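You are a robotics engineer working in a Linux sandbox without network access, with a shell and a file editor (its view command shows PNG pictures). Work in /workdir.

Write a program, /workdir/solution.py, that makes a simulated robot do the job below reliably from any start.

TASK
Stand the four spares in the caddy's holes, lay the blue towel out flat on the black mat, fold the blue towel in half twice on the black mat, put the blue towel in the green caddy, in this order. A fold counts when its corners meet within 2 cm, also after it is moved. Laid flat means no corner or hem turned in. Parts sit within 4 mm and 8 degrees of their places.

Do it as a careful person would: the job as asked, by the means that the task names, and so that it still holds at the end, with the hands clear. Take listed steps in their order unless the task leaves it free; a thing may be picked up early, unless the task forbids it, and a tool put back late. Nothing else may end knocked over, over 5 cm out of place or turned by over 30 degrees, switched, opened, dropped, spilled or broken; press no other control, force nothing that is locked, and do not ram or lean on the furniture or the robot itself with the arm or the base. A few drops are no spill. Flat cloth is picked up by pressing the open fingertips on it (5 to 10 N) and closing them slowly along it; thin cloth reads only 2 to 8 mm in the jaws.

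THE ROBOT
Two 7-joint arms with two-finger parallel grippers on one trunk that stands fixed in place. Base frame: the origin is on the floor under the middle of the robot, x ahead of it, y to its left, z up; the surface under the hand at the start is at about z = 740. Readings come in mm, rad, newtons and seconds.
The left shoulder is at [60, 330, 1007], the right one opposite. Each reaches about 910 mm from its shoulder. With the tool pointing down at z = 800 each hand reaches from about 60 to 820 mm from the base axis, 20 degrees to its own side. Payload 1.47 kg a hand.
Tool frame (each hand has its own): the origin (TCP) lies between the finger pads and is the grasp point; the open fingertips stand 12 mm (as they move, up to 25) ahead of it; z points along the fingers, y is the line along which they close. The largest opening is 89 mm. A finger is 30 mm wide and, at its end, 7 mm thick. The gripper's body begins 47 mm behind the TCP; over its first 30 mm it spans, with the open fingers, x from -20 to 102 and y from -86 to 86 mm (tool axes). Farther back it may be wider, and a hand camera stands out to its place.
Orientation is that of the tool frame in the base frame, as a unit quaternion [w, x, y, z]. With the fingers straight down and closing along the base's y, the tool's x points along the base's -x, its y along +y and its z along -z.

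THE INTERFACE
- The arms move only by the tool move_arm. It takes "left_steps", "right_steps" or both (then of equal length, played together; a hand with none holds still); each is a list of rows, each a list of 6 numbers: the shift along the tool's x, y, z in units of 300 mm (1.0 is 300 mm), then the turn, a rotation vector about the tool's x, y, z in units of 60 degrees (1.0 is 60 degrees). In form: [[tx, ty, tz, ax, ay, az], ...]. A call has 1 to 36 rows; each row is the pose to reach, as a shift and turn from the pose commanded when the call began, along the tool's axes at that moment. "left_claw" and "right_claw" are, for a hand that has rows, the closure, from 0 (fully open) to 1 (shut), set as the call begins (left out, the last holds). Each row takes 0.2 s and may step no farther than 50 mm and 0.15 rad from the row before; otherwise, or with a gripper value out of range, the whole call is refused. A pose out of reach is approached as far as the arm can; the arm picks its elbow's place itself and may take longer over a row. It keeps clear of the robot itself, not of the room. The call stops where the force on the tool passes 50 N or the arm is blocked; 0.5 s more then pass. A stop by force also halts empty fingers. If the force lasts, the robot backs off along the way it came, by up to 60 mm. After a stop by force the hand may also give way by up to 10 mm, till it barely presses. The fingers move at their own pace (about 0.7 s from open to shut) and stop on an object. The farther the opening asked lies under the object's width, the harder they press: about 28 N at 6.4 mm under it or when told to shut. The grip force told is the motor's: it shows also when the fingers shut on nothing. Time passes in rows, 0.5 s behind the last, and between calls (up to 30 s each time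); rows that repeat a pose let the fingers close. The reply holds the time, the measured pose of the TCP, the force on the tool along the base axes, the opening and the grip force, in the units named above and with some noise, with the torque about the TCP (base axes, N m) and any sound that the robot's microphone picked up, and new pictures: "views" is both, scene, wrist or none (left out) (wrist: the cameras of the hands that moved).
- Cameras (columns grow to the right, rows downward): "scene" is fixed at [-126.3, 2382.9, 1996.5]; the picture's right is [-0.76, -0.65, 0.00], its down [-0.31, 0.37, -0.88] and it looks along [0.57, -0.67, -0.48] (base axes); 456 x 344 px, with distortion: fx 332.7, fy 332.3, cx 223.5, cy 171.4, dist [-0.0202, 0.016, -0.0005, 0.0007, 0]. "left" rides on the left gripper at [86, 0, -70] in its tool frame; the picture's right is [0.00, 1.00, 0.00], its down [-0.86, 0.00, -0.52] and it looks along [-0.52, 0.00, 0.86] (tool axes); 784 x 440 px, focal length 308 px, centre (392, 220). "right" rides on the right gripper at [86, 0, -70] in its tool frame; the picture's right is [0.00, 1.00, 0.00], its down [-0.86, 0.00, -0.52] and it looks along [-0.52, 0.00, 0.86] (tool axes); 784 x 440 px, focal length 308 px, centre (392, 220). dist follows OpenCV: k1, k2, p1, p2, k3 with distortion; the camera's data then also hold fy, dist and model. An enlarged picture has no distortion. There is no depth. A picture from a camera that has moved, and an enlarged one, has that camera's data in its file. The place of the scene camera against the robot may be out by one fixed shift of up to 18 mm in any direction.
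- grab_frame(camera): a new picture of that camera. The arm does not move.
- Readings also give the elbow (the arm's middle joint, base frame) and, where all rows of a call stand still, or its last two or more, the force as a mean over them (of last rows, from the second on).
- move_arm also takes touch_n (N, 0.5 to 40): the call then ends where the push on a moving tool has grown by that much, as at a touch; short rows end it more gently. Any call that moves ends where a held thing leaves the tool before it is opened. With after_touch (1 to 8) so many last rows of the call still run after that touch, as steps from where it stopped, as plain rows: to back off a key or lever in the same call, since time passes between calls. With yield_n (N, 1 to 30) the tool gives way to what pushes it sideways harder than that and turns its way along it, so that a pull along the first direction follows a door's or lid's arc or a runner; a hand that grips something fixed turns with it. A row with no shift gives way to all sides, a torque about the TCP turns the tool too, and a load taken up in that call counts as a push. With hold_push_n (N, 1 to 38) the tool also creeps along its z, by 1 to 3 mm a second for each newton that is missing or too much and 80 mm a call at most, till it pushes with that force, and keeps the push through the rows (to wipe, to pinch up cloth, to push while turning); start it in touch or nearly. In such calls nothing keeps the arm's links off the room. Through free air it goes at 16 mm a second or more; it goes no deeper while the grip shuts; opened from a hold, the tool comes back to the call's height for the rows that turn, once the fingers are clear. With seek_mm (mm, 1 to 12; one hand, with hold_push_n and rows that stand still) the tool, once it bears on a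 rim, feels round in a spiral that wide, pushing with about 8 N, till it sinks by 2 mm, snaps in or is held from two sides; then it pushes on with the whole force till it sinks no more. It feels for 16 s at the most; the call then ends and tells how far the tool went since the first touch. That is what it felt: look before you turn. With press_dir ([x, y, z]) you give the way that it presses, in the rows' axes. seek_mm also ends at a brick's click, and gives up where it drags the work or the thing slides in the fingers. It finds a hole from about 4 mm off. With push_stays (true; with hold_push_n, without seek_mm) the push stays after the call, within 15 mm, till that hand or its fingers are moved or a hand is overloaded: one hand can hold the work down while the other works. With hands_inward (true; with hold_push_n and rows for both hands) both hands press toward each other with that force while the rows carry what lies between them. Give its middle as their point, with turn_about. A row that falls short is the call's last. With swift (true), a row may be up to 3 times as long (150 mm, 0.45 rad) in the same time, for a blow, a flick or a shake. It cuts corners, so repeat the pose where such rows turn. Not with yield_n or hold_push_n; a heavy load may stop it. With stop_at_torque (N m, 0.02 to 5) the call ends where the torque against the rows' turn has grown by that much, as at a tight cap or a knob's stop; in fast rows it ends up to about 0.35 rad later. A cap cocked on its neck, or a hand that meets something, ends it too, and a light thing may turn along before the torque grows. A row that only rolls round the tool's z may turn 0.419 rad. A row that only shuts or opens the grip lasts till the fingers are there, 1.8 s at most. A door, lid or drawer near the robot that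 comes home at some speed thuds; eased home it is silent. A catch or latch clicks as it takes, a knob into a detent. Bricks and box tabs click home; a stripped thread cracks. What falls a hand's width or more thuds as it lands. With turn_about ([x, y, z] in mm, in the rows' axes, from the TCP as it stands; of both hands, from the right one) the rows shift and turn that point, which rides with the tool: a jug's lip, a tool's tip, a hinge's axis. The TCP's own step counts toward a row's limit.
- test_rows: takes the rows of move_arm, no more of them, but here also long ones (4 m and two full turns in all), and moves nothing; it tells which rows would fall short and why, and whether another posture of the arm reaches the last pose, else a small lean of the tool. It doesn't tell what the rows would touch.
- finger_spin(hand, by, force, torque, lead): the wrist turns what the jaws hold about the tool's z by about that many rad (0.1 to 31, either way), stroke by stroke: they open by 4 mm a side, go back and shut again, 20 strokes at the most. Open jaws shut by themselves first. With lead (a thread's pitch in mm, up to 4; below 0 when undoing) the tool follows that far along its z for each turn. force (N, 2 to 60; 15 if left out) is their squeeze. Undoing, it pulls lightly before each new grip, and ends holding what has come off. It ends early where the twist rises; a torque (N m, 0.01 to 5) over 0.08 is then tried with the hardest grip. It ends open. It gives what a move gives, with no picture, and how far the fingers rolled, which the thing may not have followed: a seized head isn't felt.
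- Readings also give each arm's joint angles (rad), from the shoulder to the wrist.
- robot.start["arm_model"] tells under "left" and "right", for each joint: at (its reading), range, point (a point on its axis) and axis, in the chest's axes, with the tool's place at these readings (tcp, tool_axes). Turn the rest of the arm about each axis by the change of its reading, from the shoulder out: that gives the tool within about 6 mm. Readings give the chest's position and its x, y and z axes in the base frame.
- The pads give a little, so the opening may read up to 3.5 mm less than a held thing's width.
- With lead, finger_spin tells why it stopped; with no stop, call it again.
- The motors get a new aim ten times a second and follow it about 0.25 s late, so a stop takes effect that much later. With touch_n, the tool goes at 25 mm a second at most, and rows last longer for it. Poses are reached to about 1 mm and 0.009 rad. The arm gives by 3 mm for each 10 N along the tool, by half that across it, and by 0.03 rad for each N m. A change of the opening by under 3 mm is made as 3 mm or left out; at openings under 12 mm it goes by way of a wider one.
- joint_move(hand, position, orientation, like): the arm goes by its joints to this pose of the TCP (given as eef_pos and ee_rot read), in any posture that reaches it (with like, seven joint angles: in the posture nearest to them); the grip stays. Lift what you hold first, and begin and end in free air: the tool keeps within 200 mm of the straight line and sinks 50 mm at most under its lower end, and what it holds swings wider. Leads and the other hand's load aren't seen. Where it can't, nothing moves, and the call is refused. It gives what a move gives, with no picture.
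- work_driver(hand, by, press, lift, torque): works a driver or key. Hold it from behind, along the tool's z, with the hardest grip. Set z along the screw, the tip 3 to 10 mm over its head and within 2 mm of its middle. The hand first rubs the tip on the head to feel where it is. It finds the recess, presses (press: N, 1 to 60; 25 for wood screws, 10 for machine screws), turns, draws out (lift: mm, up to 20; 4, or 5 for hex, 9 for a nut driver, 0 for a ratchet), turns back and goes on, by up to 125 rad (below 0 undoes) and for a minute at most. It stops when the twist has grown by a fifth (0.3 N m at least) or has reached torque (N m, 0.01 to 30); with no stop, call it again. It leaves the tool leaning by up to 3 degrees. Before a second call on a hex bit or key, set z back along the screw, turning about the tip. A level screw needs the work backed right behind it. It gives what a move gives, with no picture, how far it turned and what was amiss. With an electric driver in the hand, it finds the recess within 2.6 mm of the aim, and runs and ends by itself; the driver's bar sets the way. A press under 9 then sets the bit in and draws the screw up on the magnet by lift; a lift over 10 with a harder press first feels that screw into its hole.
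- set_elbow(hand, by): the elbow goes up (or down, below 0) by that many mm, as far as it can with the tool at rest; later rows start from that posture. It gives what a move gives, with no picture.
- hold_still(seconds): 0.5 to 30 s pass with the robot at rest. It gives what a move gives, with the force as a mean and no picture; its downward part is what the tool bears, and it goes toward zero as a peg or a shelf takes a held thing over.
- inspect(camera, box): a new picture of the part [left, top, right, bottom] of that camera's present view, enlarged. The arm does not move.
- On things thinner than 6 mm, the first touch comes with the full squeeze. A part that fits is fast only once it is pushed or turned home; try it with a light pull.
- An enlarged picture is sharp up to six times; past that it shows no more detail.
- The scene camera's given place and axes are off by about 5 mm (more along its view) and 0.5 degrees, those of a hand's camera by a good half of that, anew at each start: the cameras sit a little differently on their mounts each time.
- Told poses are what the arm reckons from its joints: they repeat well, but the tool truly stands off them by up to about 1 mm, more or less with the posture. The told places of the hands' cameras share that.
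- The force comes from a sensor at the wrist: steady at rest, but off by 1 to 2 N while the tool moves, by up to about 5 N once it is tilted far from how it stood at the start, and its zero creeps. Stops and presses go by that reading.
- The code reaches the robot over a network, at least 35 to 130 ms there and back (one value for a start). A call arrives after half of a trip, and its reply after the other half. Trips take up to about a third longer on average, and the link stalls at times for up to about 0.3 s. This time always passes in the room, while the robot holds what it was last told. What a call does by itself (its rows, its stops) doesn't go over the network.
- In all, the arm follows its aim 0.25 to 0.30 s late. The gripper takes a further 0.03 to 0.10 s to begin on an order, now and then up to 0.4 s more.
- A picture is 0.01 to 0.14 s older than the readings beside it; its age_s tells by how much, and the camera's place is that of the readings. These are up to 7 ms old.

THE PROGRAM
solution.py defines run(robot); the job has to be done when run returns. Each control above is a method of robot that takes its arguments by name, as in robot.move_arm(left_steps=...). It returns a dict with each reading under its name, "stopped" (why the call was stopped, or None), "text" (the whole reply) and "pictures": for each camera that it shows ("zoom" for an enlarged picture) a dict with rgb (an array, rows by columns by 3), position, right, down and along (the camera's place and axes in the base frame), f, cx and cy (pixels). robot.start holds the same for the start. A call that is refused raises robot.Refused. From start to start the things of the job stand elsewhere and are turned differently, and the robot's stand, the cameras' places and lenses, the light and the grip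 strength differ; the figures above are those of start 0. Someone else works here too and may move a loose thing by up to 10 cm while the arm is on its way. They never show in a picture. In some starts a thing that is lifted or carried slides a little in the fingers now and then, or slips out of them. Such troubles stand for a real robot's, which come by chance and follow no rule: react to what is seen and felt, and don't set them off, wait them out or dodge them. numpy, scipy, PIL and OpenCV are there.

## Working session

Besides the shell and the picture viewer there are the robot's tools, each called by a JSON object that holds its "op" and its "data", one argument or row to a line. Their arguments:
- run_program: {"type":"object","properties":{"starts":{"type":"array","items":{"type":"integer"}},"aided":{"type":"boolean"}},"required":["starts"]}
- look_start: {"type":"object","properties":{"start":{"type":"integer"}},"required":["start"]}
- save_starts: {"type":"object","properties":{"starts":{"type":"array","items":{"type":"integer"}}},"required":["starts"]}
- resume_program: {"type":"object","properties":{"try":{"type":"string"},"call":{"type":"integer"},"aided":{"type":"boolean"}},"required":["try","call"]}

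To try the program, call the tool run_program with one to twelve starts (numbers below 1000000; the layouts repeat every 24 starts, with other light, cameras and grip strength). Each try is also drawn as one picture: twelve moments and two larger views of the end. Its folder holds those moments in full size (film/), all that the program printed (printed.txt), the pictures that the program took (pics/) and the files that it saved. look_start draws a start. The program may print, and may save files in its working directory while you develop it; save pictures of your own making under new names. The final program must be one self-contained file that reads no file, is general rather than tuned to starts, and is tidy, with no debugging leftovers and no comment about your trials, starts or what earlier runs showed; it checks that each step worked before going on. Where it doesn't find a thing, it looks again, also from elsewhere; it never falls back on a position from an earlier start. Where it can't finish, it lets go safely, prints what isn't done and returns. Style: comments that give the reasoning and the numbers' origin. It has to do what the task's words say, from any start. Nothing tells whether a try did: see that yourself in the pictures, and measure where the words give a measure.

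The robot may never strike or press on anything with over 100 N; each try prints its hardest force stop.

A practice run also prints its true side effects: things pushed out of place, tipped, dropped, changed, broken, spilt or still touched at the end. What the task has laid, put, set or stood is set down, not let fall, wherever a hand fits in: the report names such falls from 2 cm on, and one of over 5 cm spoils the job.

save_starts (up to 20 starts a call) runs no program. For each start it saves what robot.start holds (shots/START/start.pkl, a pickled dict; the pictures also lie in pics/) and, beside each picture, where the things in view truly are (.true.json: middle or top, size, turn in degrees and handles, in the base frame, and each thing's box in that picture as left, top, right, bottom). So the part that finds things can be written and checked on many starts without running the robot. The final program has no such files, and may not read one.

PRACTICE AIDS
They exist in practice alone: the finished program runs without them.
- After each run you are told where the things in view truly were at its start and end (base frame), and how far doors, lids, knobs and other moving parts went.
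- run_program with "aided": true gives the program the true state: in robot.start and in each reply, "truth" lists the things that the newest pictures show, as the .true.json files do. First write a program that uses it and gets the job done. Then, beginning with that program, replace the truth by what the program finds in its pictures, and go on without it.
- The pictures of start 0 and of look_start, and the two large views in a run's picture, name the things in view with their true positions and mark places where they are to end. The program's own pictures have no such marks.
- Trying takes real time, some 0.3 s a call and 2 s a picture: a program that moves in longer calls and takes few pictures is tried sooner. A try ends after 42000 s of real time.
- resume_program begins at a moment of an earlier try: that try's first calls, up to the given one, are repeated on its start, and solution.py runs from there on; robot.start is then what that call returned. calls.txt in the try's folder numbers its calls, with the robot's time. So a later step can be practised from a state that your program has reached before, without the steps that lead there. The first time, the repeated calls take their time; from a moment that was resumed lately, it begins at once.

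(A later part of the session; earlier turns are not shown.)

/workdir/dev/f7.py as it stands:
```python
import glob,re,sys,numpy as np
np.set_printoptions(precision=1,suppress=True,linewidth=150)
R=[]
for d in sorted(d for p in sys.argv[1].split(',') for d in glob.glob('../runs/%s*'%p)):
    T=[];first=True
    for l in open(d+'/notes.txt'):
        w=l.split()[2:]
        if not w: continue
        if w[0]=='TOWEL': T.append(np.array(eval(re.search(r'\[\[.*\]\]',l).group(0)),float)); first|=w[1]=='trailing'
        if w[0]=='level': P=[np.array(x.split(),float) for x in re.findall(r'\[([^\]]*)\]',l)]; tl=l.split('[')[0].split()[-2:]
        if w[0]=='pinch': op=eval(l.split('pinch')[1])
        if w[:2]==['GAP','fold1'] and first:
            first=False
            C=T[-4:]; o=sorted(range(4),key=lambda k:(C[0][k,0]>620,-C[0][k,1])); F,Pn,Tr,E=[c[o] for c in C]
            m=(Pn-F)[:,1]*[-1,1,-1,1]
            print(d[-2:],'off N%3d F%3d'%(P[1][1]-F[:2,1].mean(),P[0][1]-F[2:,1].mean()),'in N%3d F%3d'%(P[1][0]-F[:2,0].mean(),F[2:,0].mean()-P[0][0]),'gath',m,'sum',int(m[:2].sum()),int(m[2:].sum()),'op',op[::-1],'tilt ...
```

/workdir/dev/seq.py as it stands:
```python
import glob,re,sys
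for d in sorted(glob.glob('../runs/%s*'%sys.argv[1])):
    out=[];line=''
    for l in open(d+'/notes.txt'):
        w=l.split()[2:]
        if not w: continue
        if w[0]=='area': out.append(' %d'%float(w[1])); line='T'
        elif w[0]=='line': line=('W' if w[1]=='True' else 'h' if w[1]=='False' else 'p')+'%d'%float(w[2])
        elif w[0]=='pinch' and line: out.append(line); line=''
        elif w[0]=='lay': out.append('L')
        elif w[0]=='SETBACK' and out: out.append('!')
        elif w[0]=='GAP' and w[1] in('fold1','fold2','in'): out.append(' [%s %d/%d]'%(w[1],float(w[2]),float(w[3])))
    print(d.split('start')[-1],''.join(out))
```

{"op": "run_program", "data": {
  "starts": [72,73,74,75,76,77,78,79,80,81,82,83],
  "aided": true
}}

```text
start 72: the program ran to its end; ended at 759 s after 426 calls; force stops 0; side effects: none; picture: runs/108_start72/film.png
truly, at the start (base frame, mm): grease pot middle [671.0, -43.0, 770.0], turned -97.0 degrees; oil phial middle [623.0, -106.0, 785.0], turned -69.0 degrees; plug carton middle [727.0, -104.0, 780.0], turned -80.0 degrees; tube spanner middle [583.0, -192.0, 778.0], turned -89.0 degrees; blue towel middle [727.0, 218.0, 759.0], its own corners [[699.0, 221.0, 741.0], [672.0, 152.0, 765.0], [665.0, 182.0, 772.0], [830.0, 277.0, 741.0]], 23% lying open; green caddy top [648.0, -405.0, 744.0], turned -90.0 degrees
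truly, at the end (base frame, mm): grease pot middle [794.0, -341.0, 771.0], turned -117.0 degrees; oil phial middle [795.0, -391.0, 786.0], turned -79.0 degrees; plug carton middle [795.0, -434.0, 781.0], turned -90.0 degrees; tube spanner middle [795.0, -473.0, 779.0], turned -120.0 degrees; blue towel middle [654.0, -422.0, 749.0], its own corners [[572.0, -359.0, 750.0], [575.0, -355.0, 745.0], [579.0, -356.0, 751.0], [593.0, -347.0, 754.0]], 25% lying open; black mat top [690.0, -85.0, 743.0], turned -90.0 degrees; green caddy top [648.0, -405.0, 744.0], turned -90.0 degrees; green caddy middle [675.0, -405.0, 757.0], turned -90.0 degrees
Trying again: a move was stopped (stopped in row 1 (right hand): the held thing left the tool; the commanded pose is now the measured one).
The job is done.
759 [24, 26, 34, 42, 39, 67, 66, 52, 91, 103] ['fold1 31/30', 'fold1 13/9', 'fold2 17/14', 'pile(13) 13/13', 'fold2 13/13', 'in 24/23', 'caddy(14) 24/23', 'caddy(24) 24/24', 'in 24/24']
759 real 2191.1

start 73: the program ran to its end; ended at 585 s after 477 calls; force stops 0; side effects: none; picture: runs/108_start73/film.png
truly, at the start (base frame, mm): grease pot middle [620.0, -47.0, 770.0], turned -89.0 degrees; oil phial middle [707.0, -102.0, 785.0], turned -69.0 degrees; plug carton middle [709.0, -173.0, 780.0], turned -66.0 degrees; tube spanner middle [586.0, -175.0, 778.0], turned -71.0 degrees; blue towel middle [727.0, 218.0, 759.0], its own corners [[699.0, 221.0, 741.0], [672.0, 152.0, 765.0], [665.0, 182.0, 772.0], [830.0, 277.0, 741.0]], 23% lying open; black mat top [690.0, -85.0, 743.0], turned -90.0 degrees; green caddy top [648.0, -405.0, 744.0], turned -90.0 degrees
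truly, at the end (base frame, mm): grease pot middle [795.0, -340.0, 771.0], turned -112.0 degrees; oil phial middle [707.0, -102.0, 785.0], turned -69.0 degrees; plug carton middle [794.0, -434.0, 781.0], turned -90.0 degrees; tube spanner middle [795.0, -475.0, 779.0], turned -100.0 degrees; blue towel middle [727.0, 218.0, 759.0], its own corners [[699.0, 221.0, 741.0], [672.0, 152.0, 765.0], [665.0, 182.0, 772.0], [830.0, 277.0, 741.0]], 23% lying open; black mat top [690.0, -85.0, 743.0], turned -90.0 degrees; green caddy top [648.0, -405.0, 744.0], turned -90.0 degrees; green caddy middle [675.0, -405.0, 757.0], turned -90.0 degrees
Trying again: the oil phial is no longer where it was.
Trying again: the oil phial is no longer where it was.
Trying again: the oil phial is no longer where it was.
Trying again: the oil phial is no longer where it was.
Trying again: no spare with an empty hole is to be seen.
Trying again: the oil phial is no longer where it was.
Trying again: the oil phial is no longer where it was.
Trying again: the oil phial is no longer where it was.
Trying again: the oil phial is no longer where it was.
Trying again: the oil phial is no longer where it was.
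Trying again: the oil phial is no longer where it was.
Trying again: the grease pot is not between the fingers.
Trying again: the oil phial is no longer where it was.
Trying again: the oil phial is no longer where it was.
Trying again: the oil phial is no longer where it was.
Trying again: the oil phial is no longer where it was.
Trying again: the oil phial is no longer where it was.
Trying again: the oil phial is no longer where it was.
Trying again: the oil phial is no longer where it was.
Trying again: the oil phial is no longer where it was.
Giving up: the oil phial could not be seated. Not done: standing the spares in the caddy, laying the towel flat, folding the towel twice, putting the towel in the caddy.
585 None None
585 real 566.2

start 74: the program ran to its end; ended at 713 s after 418 calls; force stops 0; side effects: none; picture: runs/108_start74/film.png
truly, at the start (base frame, mm): grease pot middle [667.0, 8.0, 770.0], turned -114.0 degrees; oil phial middle [695.0, -90.0, 785.0], turned -99.0 degrees; plug carton middle [683.0, -198.0, 780.0], turned -113.0 degrees; tube spanner middle [627.0, -121.0, 778.0], turned -95.0 degrees; blue towel middle [727.0, 218.0, 759.0], its own corners [[699.0, 221.0, 741.0], [672.0, 152.0, 765.0], [665.0, 182.0, 772.0], [830.0, 277.0, 741.0]], 23% lying open; green caddy top [648.0, -405.0, 744.0], turned -90.0 degrees; green caddy middle [675.0, -405.0, 757.0], turned -90.0 degrees
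truly, at the end (base frame, mm): grease pot middle [795.0, -341.0, 771.0], turned -129.0 degrees; oil phial middle [795.0, -390.0, 786.0], turned -109.0 degrees; plug carton middle [795.0, -433.0, 781.0], turned -90.0 degrees; tube spanner middle [796.0, -474.0, 779.0], turned -125.0 degrees; blue towel middle [650.0, -417.0, 748.0], its own corners [[569.0, -352.0, 749.0], [567.0, -351.0, 748.0], [569.0, -364.0, 745.0], [567.0, -359.0, 751.0]], 25% lying open; black mat top [690.0, -85.0, 743.0], turned -90.0 degrees; green caddy top [648.0, -405.0, 744.0], turned -90.0 degrees; green caddy middle [675.0, -405.0, 757.0], turned -90.0 degrees
Trying again: the grease pot is not between the fingers.
The job is done.
713 [24, 31, 62, 63, 56, 66, 85, 105] ['fold1 28/27', 'fold1 9/4', 'fold2 30/30', 'pile(16) 14/14', 'fold2 14/14', 'in 13/13', 'caddy(12) 13/13', 'in 13/13']
713 real 1946.8

start 75: the program ran to its end; ended at 474 s after 288 calls; force stops 0; side effects: none; picture: runs/108_start75/film.png
truly, at the start (base frame, mm): grease pot middle [676.0, -16.0, 770.0], turned -111.0 degrees; oil phial middle [718.0, -226.0, 785.0], turned -101.0 degrees; plug carton middle [743.0, -152.0, 780.0], turned -83.0 degrees; tube spanner middle [608.0, -121.0, 778.0], turned -63.0 degrees; blue towel middle [727.0, 218.0, 759.0], its own corners [[699.0, 221.0, 741.0], [672.0, 152.0, 765.0], [665.0, 182.0, 772.0], [830.0, 277.0, 741.0]], 23% lying open; black mat top [690.0, -85.0, 743.0], turned -90.0 degrees; green caddy top [648.0, -405.0, 744.0], turned -90.0 degrees
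truly, at the end (base frame, mm): grease pot middle [795.0, -342.0, 771.0], turned -117.0 degrees; oil phial middle [795.0, -390.0, 786.0], turned -101.0 degrees; plug carton middle [795.0, -434.0, 781.0], turned -90.0 degrees; tube spanner middle [682.0, -394.0, 755.0], turned 10.0 degrees; blue towel middle [727.0, 218.0, 759.0], its own corners [[699.0, 221.0, 741.0], [672.0, 152.0, 765.0], [665.0, 182.0, 772.0], [830.0, 277.0, 741.0]], 23% lying open; black mat top [690.0, -85.0, 743.0], turned -90.0 degrees; green caddy top [648.0, -405.0, 744.0], turned -90.0 degrees; green caddy middle [675.0, -405.0, 757.0], turned -90.0 degrees
Trying again: a move was stopped (stopped in row 8 (right hand): the held thing left the tool; the commanded pose is now the measured one).
Trying again: the tube spanner is no longer where it was.
Trying again: the grease pot is not between the fingers.
Trying again: the tube spanner is no longer where it was.
Trying again: the tube spanner is no longer where it was.
Trying again: the tube spanner is no longer where it was.
Trying again: the tube spanner is no longer where it was.
Trying again: the tube spanner is no longer where it was.
Trying again: the tube spanner is no longer where it was.
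Trying again: the tube spanner is no longer where it was.
Trying again: the tube spanner is no longer where it was.
Trying again: the tube spanner is no longer where it was.
Trying again: the tube spanner is no longer where it was.
Trying again: the tube spanner is no longer where it was.
Trying again: the tube spanner is no longer where it was.
Trying again: the tube spanner is no longer where it was.
Trying again: the tube spanner is no longer where it was.
Trying again: the tube spanner is no longer where it was.
Trying again: the tube spanner is no longer where it was.
Trying again: the tube spanner is no longer where it was.
Trying again: the tube spanner is no longer where it was.
Giving up: the tube spanner could not be seated. Not done: standing the spares in the caddy, laying the towel flat, folding the towel twice, putting the towel in the caddy.
474 None None
474 real 511.5

start 76: the program ran to its end; ended at 750 s after 414 calls; force stops 0; side effects: none; picture: runs/108_start76/film.png
truly, at the start (base frame, mm): grease pot middle [662.0, -25.0, 770.0], turned -92.0 degrees; oil phial middle [657.0, -200.0, 785.0], turned -98.0 degrees; plug carton middle [725.0, -171.0, 780.0], turned -102.0 degrees; tube spanner middle [599.0, -175.0, 778.0], turned -108.0 degrees; blue towel middle [727.0, 218.0, 759.0], its own corners [[699.0, 221.0, 741.0], [672.0, 152.0, 765.0], [665.0, 182.0, 772.0], [830.0, 277.0, 741.0]], 23% lying open; black mat top [690.0, -85.0, 743.0], turned -90.0 degrees; green caddy top [648.0, -405.0, 744.0], turned -90.0 degrees; green caddy middle [675.0, -405.0, 757.0], turned -90.0 degrees
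truly, at the end (base frame, mm): grease pot middle [796.0, -341.0, 771.0], turned -101.0 degrees; oil phial middle [796.0, -391.0, 786.0], turned -108.0 degrees; plug carton middle [795.0, -434.0, 781.0], turned -90.0 degrees; tube spanner middle [796.0, -474.0, 779.0], turned -136.0 degrees; blue towel middle [577.0, -73.0, 744.0], its own corners [[455.0, 12.0, 733.0], [703.0, 3.0, 746.0], [711.0, 7.0, 744.0], [460.0, 15.0, 729.0]], 48% lying open; black mat top [690.0, -85.0, 743.0], turned -90.0 degrees; green caddy top [648.0, -405.0, 744.0], turned -90.0 degrees; green caddy middle [675.0, -405.0, 757.0], turned -90.0 degrees
Trying again: the side at the edge could not be gripped.
Giving up: the towel would not stay folded. Not done: folding the towel twice, putting the towel in the caddy.
750 [24, 22, 57, 57, 44, 36, 53, 82, 95, 89, 104] ['fold1 32/32', 'fold1 10/6']
750 real 2255.9

start 77: the program ran to its end; ended at 771 s after 422 calls; force stops 0; side effects: none; picture: runs/108_start77/film.png
truly, at the start (base frame, mm): grease pot middle [641.0, -32.0, 770.0], turned -106.0 degrees; oil phial middle [735.0, -223.0, 785.0], turned -78.0 degrees; plug carton middle [659.0, -211.0, 780.0], turned -124.0 degrees; tube spanner middle [610.0, -180.0, 778.0], turned -96.0 degrees; blue towel middle [727.0, 218.0, 759.0], its own corners [[699.0, 221.0, 741.0], [672.0, 152.0, 765.0], [665.0, 182.0, 772.0], [830.0, 277.0, 741.0]], 23% lying open; black mat top [690.0, -85.0, 743.0], turned -90.0 degrees; green caddy top [648.0, -405.0, 744.0], turned -90.0 degrees; green caddy middle [675.0, -405.0, 757.0], turned -90.0 degrees
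truly, at the end (base frame, mm): grease pot middle [795.0, -340.0, 771.0], turned -116.0 degrees; oil phial middle [796.0, -391.0, 786.0], turned -78.0 degrees; plug carton middle [795.0, -433.0, 781.0], turned -90.0 degrees; tube spanner middle [795.0, -475.0, 779.0], turned -126.0 degrees; blue towel middle [650.0, -414.0, 751.0], its own corners [[580.0, -344.0, 745.0], [576.0, -352.0, 753.0], [583.0, -340.0, 753.0], [580.0, -345.0, 747.0]], 24% lying open; black mat top [690.0, -85.0, 743.0], turned -90.0 degrees; green caddy top [648.0, -405.0, 744.0], turned -90.0 degrees; green caddy middle [675.0, -405.0, 757.0], turned -90.0 degrees
The job is done.
771 [24, 30, 36, 66, 83, 80, 84, 55, 86, 105] ['fold1 27/27', 'fold1 5/5', 'fold2 12/12', 'pile(12) 12/12', 'fold2 12/12', 'in 23/22', 'caddy(24) 23/22', 'caddy(10) 13/13', 'in 13/13']
771 real 2155.5

start 78: the program ran to its end; ended at 621 s after 350 calls; force stops 0; side effects: none; picture: runs/108_start78/film.png
truly, at the start (base frame, mm): grease pot middle [555.0, -72.0, 770.0], turned -118.0 degrees; oil phial middle [700.0, -113.0, 785.0], turned -92.0 degrees; plug carton middle [671.0, -229.0, 780.0], turned -71.0 degrees; tube spanner middle [614.0, -135.0, 778.0], turned -111.0 degrees; blue towel middle [727.0, 218.0, 759.0], its own corners [[699.0, 221.0, 741.0], [672.0, 152.0, 765.0], [665.0, 182.0, 772.0], [830.0, 277.0, 741.0]], 23% lying open; black mat top [690.0, -85.0, 743.0], turned -90.0 degrees; green caddy top [648.0, -405.0, 744.0], turned -90.0 degrees
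truly, at the end (base frame, mm): grease pot middle [795.0, -340.0, 771.0], turned -128.0 degrees; oil phial middle [795.0, -392.0, 786.0], turned -102.0 degrees; plug carton middle [795.0, -434.0, 781.0], turned -90.0 degrees; tube spanner middle [796.0, -474.0, 779.0], turned -142.0 degrees; blue towel middle [649.0, -411.0, 749.0], its own corners [[562.0, -360.0, 750.0], [570.0, -348.0, 754.0], [565.0, -351.0, 755.0], [565.0, -354.0, 746.0]], 25% lying open; black mat top [690.0, -85.0, 743.0], turned -90.0 degrees; green caddy top [648.0, -405.0, 744.0], turned -90.0 degrees; green caddy middle [675.0, -405.0, 757.0], turned -90.0 degrees
The job is done.
621 [24, 30, 46, 66, 47, 92, 105] ['fold1 27/26', 'fold1 12/6', 'fold2 28/28', 'pile(12) 21/21', 'fold2 21/21', 'in 14/14', 'caddy(12) 14/14', 'in 14/14']
621 real 1844.3

start 79: the program ran to its end; ended at 897 s after 464 calls; force stops 0; side effects: none; picture: runs/108_start79/film.png
truly, at the start (base frame, mm): grease pot middle [581.0, -98.0, 770.0], turned -98.0 degrees; oil phial middle [753.0, -174.0, 785.0], turned -130.0 degrees; plug carton middle [671.0, -171.0, 780.0], turned -115.0 degrees; tube spanner middle [697.0, -227.0, 778.0], turned -89.0 degrees; blue towel middle [727.0, 218.0, 759.0], its own corners [[699.0, 221.0, 741.0], [672.0, 152.0, 765.0], [665.0, 182.0, 772.0], [830.0, 277.0, 741.0]], 23% lying open; black mat top [690.0, -85.0, 743.0], turned -90.0 degrees; green caddy top [648.0, -405.0, 744.0], turned -90.0 degrees; green caddy middle [675.0, -405.0, 757.0], turned -90.0 degrees
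truly, at the end (base frame, mm): grease pot middle [796.0, -342.0, 771.0], turned -107.0 degrees; oil phial middle [795.0, -391.0, 786.0], turned -141.0 degrees; plug carton middle [794.0, -434.0, 781.0], turned -90.0 degrees; tube spanner middle [795.0, -475.0, 779.0], turned -129.0 degrees; blue towel middle [635.0, -4.0, 747.0], its own corners [[714.0, -167.0, 754.0], [526.0, -133.0, 764.0], [522.0, 51.0, 744.0], [755.0, 84.0, 755.0]], 69% lying open; black mat top [690.0, -85.0, 743.0], turned -90.0 degrees; green caddy top [648.0, -405.0, 744.0], turned -90.0 degrees; green caddy middle [675.0, -405.0, 757.0], turned -90.0 degrees
Giving up: the towel would not lie flat. Not done: laying the towel flat, folding the towel twice, putting the towel in the caddy.
896 [24, 27, 39, 50, 62, 46, 38, 30, 82, 99, 88, 86, 98, 87, 37, 58] None
896 real 2849.3

start 80: the program ran to its end; ended at 510 s after 310 calls; force stops 0; side effects: none; picture: runs/108_start80/film.png
truly, at the start (base frame, mm): grease pot middle [600.0, -59.0, 770.0], turned -120.0 degrees; oil phial middle [727.0, -76.0, 785.0], turned -116.0 degrees; plug carton middle [649.0, -213.0, 780.0], turned -61.0 degrees; tube spanner middle [727.0, -166.0, 778.0], turned -106.0 degrees; blue towel middle [727.0, 218.0, 759.0], its own corners [[699.0, 221.0, 741.0], [672.0, 152.0, 765.0], [665.0, 182.0, 772.0], [830.0, 277.0, 741.0]], 23% lying open; black mat top [690.0, -85.0, 743.0], turned -90.0 degrees; green caddy top [648.0, -405.0, 744.0], turned -90.0 degrees; green caddy middle [675.0, -405.0, 757.0], turned -90.0 degrees
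truly, at the end (base frame, mm): grease pot middle [795.0, -341.0, 771.0], turned -129.0 degrees; oil phial middle [795.0, -390.0, 786.0], turned -126.0 degrees; plug carton middle [795.0, -434.0, 781.0], turned -90.0 degrees; tube spanner middle [795.0, -474.0, 779.0], turned -136.0 degrees; blue towel middle [585.0, -58.0, 744.0], its own corners [[710.0, 22.0, 749.0], [459.0, 28.0, 728.0], [473.0, 35.0, 736.0], [723.0, 10.0, 748.0]], 50% lying open; black mat top [690.0, -85.0, 743.0], turned -90.0 degrees; green caddy top [648.0, -405.0, 744.0], turned -90.0 degrees; green caddy middle [675.0, -405.0, 757.0], turned -90.0 degrees
Trying again: the halves would not match.
Giving up: the towel would not stay folded. Not done: folding the towel twice, putting the towel in the caddy.
510 [24, 25, 55, 87, 90, 93, 106] ['fold1 60/59']
510 real 1389.8

start 81: the program ran to its end; ended at 431 s after 251 calls; force stops 0; side effects: none; picture: runs/108_start81/film.png
truly, at the start (base frame, mm): grease pot middle [625.0, -60.0, 770.0], turned -82.0 degrees; oil phial middle [658.0, -211.0, 785.0], turned -69.0 degrees; plug carton middle [749.0, -152.0, 780.0], turned -126.0 degrees; tube spanner middle [579.0, -140.0, 778.0], turned -103.0 degrees; blue towel middle [727.0, 218.0, 759.0], its own corners [[699.0, 221.0, 741.0], [672.0, 152.0, 765.0], [665.0, 182.0, 772.0], [830.0, 277.0, 741.0]], 23% lying open; black mat top [690.0, -85.0, 743.0], turned -90.0 degrees; green caddy top [648.0, -405.0, 744.0], turned -90.0 degrees; green caddy middle [675.0, -405.0, 757.0], turned -90.0 degrees
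truly, at the end (base frame, mm): grease pot middle [796.0, -341.0, 771.0], turned -91.0 degrees; oil phial middle [795.0, -391.0, 786.0], turned -79.0 degrees; plug carton middle [796.0, -434.0, 781.0], turned -90.0 degrees; tube spanner middle [796.0, -474.0, 779.0], turned -132.0 degrees; blue towel middle [578.0, -82.0, 744.0], its own corners [[692.0, 28.0, 746.0], [454.0, 5.0, 709.0], [463.0, -10.0, 733.0], [714.0, -32.0, 744.0]], 52% lying open; black mat top [690.0, -85.0, 743.0], turned -90.0 degrees; green caddy top [648.0, -405.0, 744.0], turned -90.0 degrees; green caddy middle [675.0, -405.0, 757.0], turned -90.0 degrees
Trying again: the layers lie too far askew.
Giving up: the towel would not stay folded. Not done: folding the towel twice, putting the towel in the caddy.
431 [24, 29, 43, 74, 93, 104] ['fold1 66/66']
431 real 1164.7

start 82: the program ran to its end; ended at 1026 s after 566 calls; force stops 0; side effects: none; picture: runs/108_start82/film.png
truly, at the start (base frame, mm): grease pot middle [580.0, -43.0, 770.0], turned -114.0 degrees; oil phial middle [715.0, -149.0, 785.0], turned -63.0 degrees; plug carton middle [651.0, -173.0, 780.0], turned -59.0 degrees; tube spanner middle [736.0, -233.0, 778.0], turned -70.0 degrees; blue towel middle [727.0, 218.0, 759.0], its own corners [[699.0, 221.0, 741.0], [672.0, 152.0, 765.0], [665.0, 182.0, 772.0], [830.0, 277.0, 741.0]], 23% lying open; black mat top [690.0, -85.0, 743.0], turned -90.0 degrees; green caddy top [648.0, -405.0, 744.0], turned -90.0 degrees; green caddy middle [675.0, -405.0, 757.0], turned -90.0 degrees
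truly, at the end (base frame, mm): grease pot middle [796.0, -341.0, 771.0], turned -124.0 degrees; oil phial middle [795.0, -391.0, 786.0], turned -73.0 degrees; plug carton middle [794.0, -433.0, 781.0], turned -90.0 degrees; tube spanner middle [796.0, -475.0, 779.0], turned -92.0 degrees; blue towel middle [653.0, -413.0, 750.0], its own corners [[574.0, -348.0, 747.0], [571.0, -355.0, 758.0], [579.0, -341.0, 746.0], [571.0, -351.0, 747.0]], 25% lying open; black mat top [690.0, -85.0, 743.0], turned -90.0 degrees; green caddy top [648.0, -405.0, 744.0], turned -90.0 degrees; green caddy middle [675.0, -405.0, 757.0], turned -90.0 degrees
Trying again: a move was stopped (stopped in row 3 (right hand): the held thing left the tool; the commanded pose is now the measured one).
Trying again: a move was stopped (stopped in row 1 (left hand): the held thing left the tool; the commanded pose is now the measured one).
The job is done.
1026 [24, 32, 56, 56, 75, 57, 66, 71, 87, 88, 55, 77, 87, 101] ['fold1 32/31', 'fold1 19/8', 'fold2 16/12', 'pile(15) 14/13', 'fold2 14/13', 'in 23/21', 'caddy(21) 23/21', 'caddy(21) 20/16', 'in 20/16']
1026 real 2948.4

start 83: the program ran to its end; ended at 1003 s after 576 calls; force stops 0; side effects: none; picture: runs/108_start83/film.png
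truly, at the start (base frame, mm): grease pot middle [678.0, -50.0, 770.0], turned -74.0 degrees; oil phial middle [619.0, -136.0, 785.0], turned -127.0 degrees; plug carton middle [670.0, -190.0, 780.0], turned -69.0 degrees; tube spanner middle [716.0, -227.0, 778.0], turned -114.0 degrees; blue towel middle [727.0, 218.0, 759.0], its own corners [[699.0, 221.0, 741.0], [672.0, 152.0, 765.0], [665.0, 182.0, 772.0], [830.0, 277.0, 741.0]], 23% lying open; black mat top [690.0, -85.0, 743.0], turned -90.0 degrees; green caddy top [648.0, -405.0, 744.0], turned -90.0 degrees
truly, at the end (base frame, mm): grease pot middle [796.0, -341.0, 771.0], turned -85.0 degrees; oil phial middle [796.0, -391.0, 786.0], turned -137.0 degrees; plug carton middle [795.0, -434.0, 781.0], turned -90.0 degrees; tube spanner middle [795.0, -474.0, 779.0], turned -147.0 degrees; blue towel middle [654.0, -413.0, 751.0], its own corners [[557.0, -392.0, 748.0], [581.0, -359.0, 765.0], [581.0, -357.0, 745.0], [581.0, -356.0, 758.0]], 27% lying open; black mat top [690.0, -85.0, 743.0], turned -90.0 degrees; green caddy top [648.0, -405.0, 744.0], turned -90.0 degrees; green caddy middle [675.0, -405.0, 757.0], turned -90.0 degrees
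Trying again: a move was stopped (stopped in row 3 (right hand): the held thing left the tool; the commanded pose is now the measured one).
Trying again: a move was stopped (stopped in row 3 (right hand): the held thing left the tool; the commanded pose is now the measured one).
The job is done.
1003 [24, 33, 58, 52, 47, 90, 104, 90, 104, 91, 92, 104] ['fold1 63/61', 'fold1 48/47', 'fold2 55/55', 'pile(74) 54/52', 'fold2 54/52', 'in 44/43', 'caddy(67) 44/43', 'in 44/43']
1003 real 2638.6
```

```bash
cd /workdir/dev; python3 s2.py 108 1; echo; python3 s2.py 108 2; python3 f7.py 108; python3 seq.py 108 | sed 's/\[.*//'; grep "scooped\|held \[\|ends" ../runs/108_start76/notes.txt | cut -c1-330
```

```text
72 #317 B(2,8,2) F(8,-29,9) | N(3,-26,10) B2(-24,2,-18) h(-18,5) | >(-8,22) | F(0,-4,13) | >(5,5) | F(0,-5,10)e(0,2,4) | N(-4,-9,9) B2(-20,6,-18) h(3,6)
74 #299 B(14,4,2) F(-7,-27,4) | N(-1,-26,-6) B2(-22,8,0) h(-18,10) | >(-1,27) | F(-7,-18,5) | >(9,18) | F(-4,1,8)e(1,1,5) | N(-1,-2,0) B2(-20,10,-6) h(8,10)
76 #353 B(14,10,2) F(-8,-31,6) | N(-5,-29,-1) B2(-18,12,-8) h(-15,13) | >(-1,27) | F(-9,-16,5) | >(10,16) | F(-5,-3,2)e(6,6,18) | N(-5,-4,8) B2(-16,14,-12) h(10,14) | !!the side at the edge could not be gripp
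77 #323 B(20,4,2) F(-12,-22,2) | N(-4,-27,-5) B2(-16,8,-4) h(-16,10) | >(-1,25) | F(-13,-10,3)e(2,2,5) | >(12,9) | F(-5,-2,2) | N(-3,-1,2) B2(-14,10,-6) h(10,11)
78 #261 B(-2,8,10) F(8,-25,-5) | N(6,-23,13) B2(-28,4,-18) h(-17,9) | >(-10,25) | F(-1,0,4) | N(-6,-3,11) B2(-22,4,-24) h(7,9)
80 #252 B(24,12,4) F(-19,-25,1)e(18,3,-2) | N(-13,-58,-11) B2(-12,34,0) h(-20,35) | >(-1,35) | F(-18,2,1)e(18,-1,-2) | N(-12,-27,-13) B2(-12,34,-2) h(13,36) | >(0,12) | F(-18,12,1)e(18,-11,-2) | N(-13,-18,-12) B2(-10,36,-4) h(25,36) | >(0,10) | F(-17,18,-3)e(9,-8,2) | >(8,-10) | F(-13,12,1)e(10,-7,-2) | !!the halves would not match
81 #233 B(-8,28,4) F(21,-63,-2)e(-32,64,2) | N(8,-22,24) B2(-26,4,-30) h(-17,10) | >(-1,12) | F(22,-60,-2) | !!the layers lie too far askew
82 #427 B(10,10,8) F(-7,-31,7)e(7,-6,0) | IRON | F(-2,-28,5)e(3,-4,-2) | N(-3,-28,12) B2(-18,8,-4) h(-18,11) | >(-2,28) | F(-4,-12,7)e(3,-3,-1) | >(1,18) | F(-5,5,6)e(4,-1,2) | N(-8,-4,17) B2(-16,8,-10) h(7,11)
83 #447 B(10,14,2) F(-31,-53,17)e(1,25,0) | IRON | F(-25,-45,21)e(3,20,-7) | N(5,-14,4) B2(-22,2,-8) h(-15,6) | >(-1,20) | F(-24,-33,20)e(2,17,-12) | >(25,16) | F(1,-19,13)e(6,13,-4) | >(-7,6) | F(-4,-16,13)e(4,13,-3) | N(31,36,7) B2(-24,4,-6) h(27,33)

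72 pile(-1,-5,9)(10,-11,10)(5,-3,15)e(2,0,4) | IRON | pile(-2,-6,4)(8,-11,3)(5,-1,5) | scraped 20 8.5(-1,-6,4)(9,-11,4)(-1,1,6) | turned(2,-3,4)(9,1,6)(-17,-1,4) | on rim(4,-1,4)(10,5,6)(-10,-11,3) | laid(3,-1,5)(11,3,8)(-8,-9,5) #403 B(576,-354,746) | caddy(3,-1,5)(11,3,8)(-9,-10,4) | >(7,8) | caddy(4,-1,6)(18,8,9)(-3,-4,5)
74 pile(24,2,2)(30,-2,1)(18,1,5) | >(-22,-4) | pile(14,4,2)(15,1,3)(5,2,6) | >(-7,-9) | pile(14,4,2)(14,1,4)(6,1,6) | >(-8,-8) | pile(14,4,3)(14,1,4)(5,1,7) | scraped 20 2.7(16,4,3)(17,1,4)(8,2,7) | turned(7,14,3)(9,12,4)(2,6,7) | on rim(-2,14,3)(1,14,4)(-1,6,7) | laid(-2,13,3)(0,12,4)(-2,5,6) #405 B(570,-364,746) | caddy(-2,13,3)(0,12,4)(-2,5,6)e(-2,1,6)
77 pile(-3,-2,2)(9,-4,5)(2,-3,8) | scraped 20 9.5(-3,-2,2)(10,-4,5)(1,-3,8) | turned(-1,-3,2)(1,1,9)(-15,-6,8) | on rim(2,-2,2)(1,0,8)(-6,-16,7) | laid(0,-2,2)(-1,-4,11)(-9,-20,8) #399 B(580,-342,746) | caddy(-1,-2,2)(-1,-3,11)(-10,-20,8) | >(8,14) | caddy(0,-1,2)(3,4,8)(-4,-8,8)
78 pile(-1,-1,3)(22,-12,1)(25,-13,4) | >(-23,7) | pile(-10,1,5)(7,-7,3)(10,-7,5) | scraped 20 4.4(-10,1,5)(7,-7,3)(14,-6,5) | turned(-8,-7,4)(7,2,4)(4,4,6) | on rim(-2,-10,4)(5,6,3)(1,6,6) | laid(-2,-5,4)(5,6,8)(0,3,9) #337 B(566,-354,748) | caddy(-3,-6,4)(5,6,8)(0,3,9)
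82 pile(-2,3,1)(8,-4,-2)(2,0,13) | IRON | pile(-4,3,0)(9,-1,-2)(4,5,8) | >(-3,-8) | pile(-4,3,1)(10,-1,-1)(3,4,10) | >(-3,-7) | pile(-3,3,1)(10,-2,-1)(2,4,10) | scraped 20 10.0(-3,3,1)(10,-2,-2)(1,3,10) | turned(-5,0,1)(5,3,-1)(-9,-4,11) | on rim(-3,-3,1)(3,5,-1)(-4,-10,11) | laid(-3,-3,2)(3,2,1)(-7,-18,10) #543 B(574,-348,748) | caddy(-3,-3,2)(2,2,0)(-8,-17,9) | >(6,12) | caddy(-3,-3,0)(5,7,-1)(-3,-7,11)
83 pile(0,-19,21)(-41,5,4)(1,-31,11)e(-1,3,3) | IRON | pile(12,-16,16)(-36,5,4)(5,-28,8) | >(-4,33) | pile(8,4,16)(-41,23,2)(-2,4,8) | scraped 20 4.0(9,4,16)(-40,23,1)(-1,3,8) | turned(-2,2,19)(-43,-16,0)(-4,7,9) | on rim(1,-1,19)(-23,-33,3)(-3,5,9) | laid(0,-1,21)(-24,-35,3)(0,1,14) #563 B(582,-356,746) | caddy(0,-2,20)(-24,-35,3)(0,1,13)e(19,14,-8)
72 off N 20 F 19 in N 12 F 18 gath [12. 19. 15. 15.] sum 31 30 op [2.3, 2.3] tilt ['-0.9', '-0.2'] N [  3. -26.] F [  8. -29.] [710. 702.]
74 off N 16 F 17 in N 13 F 14 gath [10. 20. 13. 16.] sum 30 29 op [2.4, 2.4] tilt ['-1.4', '-1.1'] N [ -1. -26.] F [ -7. -27.] [707. 714.]
76 off N 17 F 19 in N 13 F 16 gath [14. 19. 14. 23.] sum 33 37 op [2.0, 2.0] tilt ['-0.9', '-0.1'] N [ -5. -29.] F [ -8. -31.] [705. 713.]
77 off N 14 F 20 in N 15 F 14 gath [12. 23. 18. 16.] sum 35 34 op [2.4, 2.4] tilt ['-1.8', '0.5'] N [ -4. -27.] F [-12. -22.] [708. 720.]
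78 off N 18 F 17 in N 15 F  8 gath [15. 21. 15. 17.] sum 36 32 op [2.1, 2.3] tilt ['-0.7', '-0.3'] N [  6. -23.] F [  8. -25.] [705. 697.]
80 off N 19 F 23 in N 15 F 14 gath [23. 16. 11. 20.] sum 39 31 op [1.9, 2.4] tilt ['0.1', '0.0'] N [-13. -58.] F [-19. -25.] [704. 723.]
81 off N 16 F 21 in N 13 F 17 gath [14. 16. 26. 15.] sum 30 41 op [2.4, 2.0] tilt ['-1.7', '0.0'] N [  8. -22.] F [ 21. -63.] [713. 692.]
82 off N 14 F 18 in N 12 F  7 gath [13. 20. 23. 15.] sum 33 38 op [2.4, 1.6] tilt ['-2.1', '-0.1'] N [ -3. -28.] F [ -7. -31.] [703. 710.]
83 off N 14 F 25 in N 13 F 11 gath [13. 16. 15. 21.] sum 29 36 op [2.5, 2.5] tilt ['0.1', '-0.8'] N [  3. -18.] F [-31. -53.] [679. 710.]
72  24T 26p46 34h246 42p322 39p258 67! 66p342 52p347 91W350L 103T 
73 
74  24T 31p335 62h197 63h258 56h209 66h262 85W357L 105T 
75 
76  24T 22p246 57h330 57h258 44h187 36p290 53h338 82W353L 96W355 89W354L 104T 
77  24T 30p134 36p328 66W321 83W322 80W322 84p398 55h308 86W352L 105T 
78  24T 30p246 46h316 66p376 47h322 92W355L 105T 
79  24T 27p244 39p274 50p298 62p370 46h269 38p340 30p290 82W347L 99W342 88h311 86W351L 98W349 88T 37h257 58W292
80  24T 25p225 55h330 87W324 90W335 93W349L 106T 
81  24T 29p79 43h325 74W311 93W342L 104T 
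82  24T 32p251 57! 56h247 75p368 57h325 66W293 71W301 87W334 88p411 55h309 77W335 87W350L 101T 
83  24T 33p259 58h316 52p364 47h296 90W355L 104W356 90W358L 104W356 91h304 92W355L 104T 
701 #387 ends {'left': array([692.2,  -1.8, 742. ]), 'right': array([ 689.4, -144.8,  742. ])} {'left': array([478.2,  -1.7, 742. ]), 'right': array([ 475.4, -144.7,  742. ])} Box(centre=array([584.2, -74.8, 743. ]), heading=-1.1089706420898438, length=250.4309844970703, width=178.93353271484375)
715 #392 scooped 7 None
718 #395 held [2.8, 8.8] ([(array([456.2,   6.1, 755.1]), [0.9, 0.9, 0.1, 2.4, 0.5, -1.3, 1.8]), (array([ 451.8, -149.8,  752.8]), [0.6, 0.9, 0.0, 2.7, 0.3, -1.5, 1.8])], []) [273.8, -175.1, 1145.0]
726 #399 scooped 10 None
730 #402 held [2.8, 7.2] ([(array([456.1,   6.1, 755. ]), [0.9, 0.9, 0.1, 2.4, 0.5, -1.3, 1.8]), (array([ 452. , -150.4,  753.4]), [0.6, 0.9, 0.0, 2.7, 0.4, -1.5, 1.8])], []) [271.9, -175.0, 1146.9]
738 #406 scooped 5 None
742 #409 held [2.8, 8.0] ([(array([456. ,   6.1, 755. ]), [0.9, 0.9, 0.1, 2.4, 0.5, -1.3, 1.8]), (array([ 451.4, -149.6,  754. ]), [0.6, 0.9, -0.0, 2.7, 0.4, -1.5, 1.9])], []) [268.8, -172.0, 1147.0]
```

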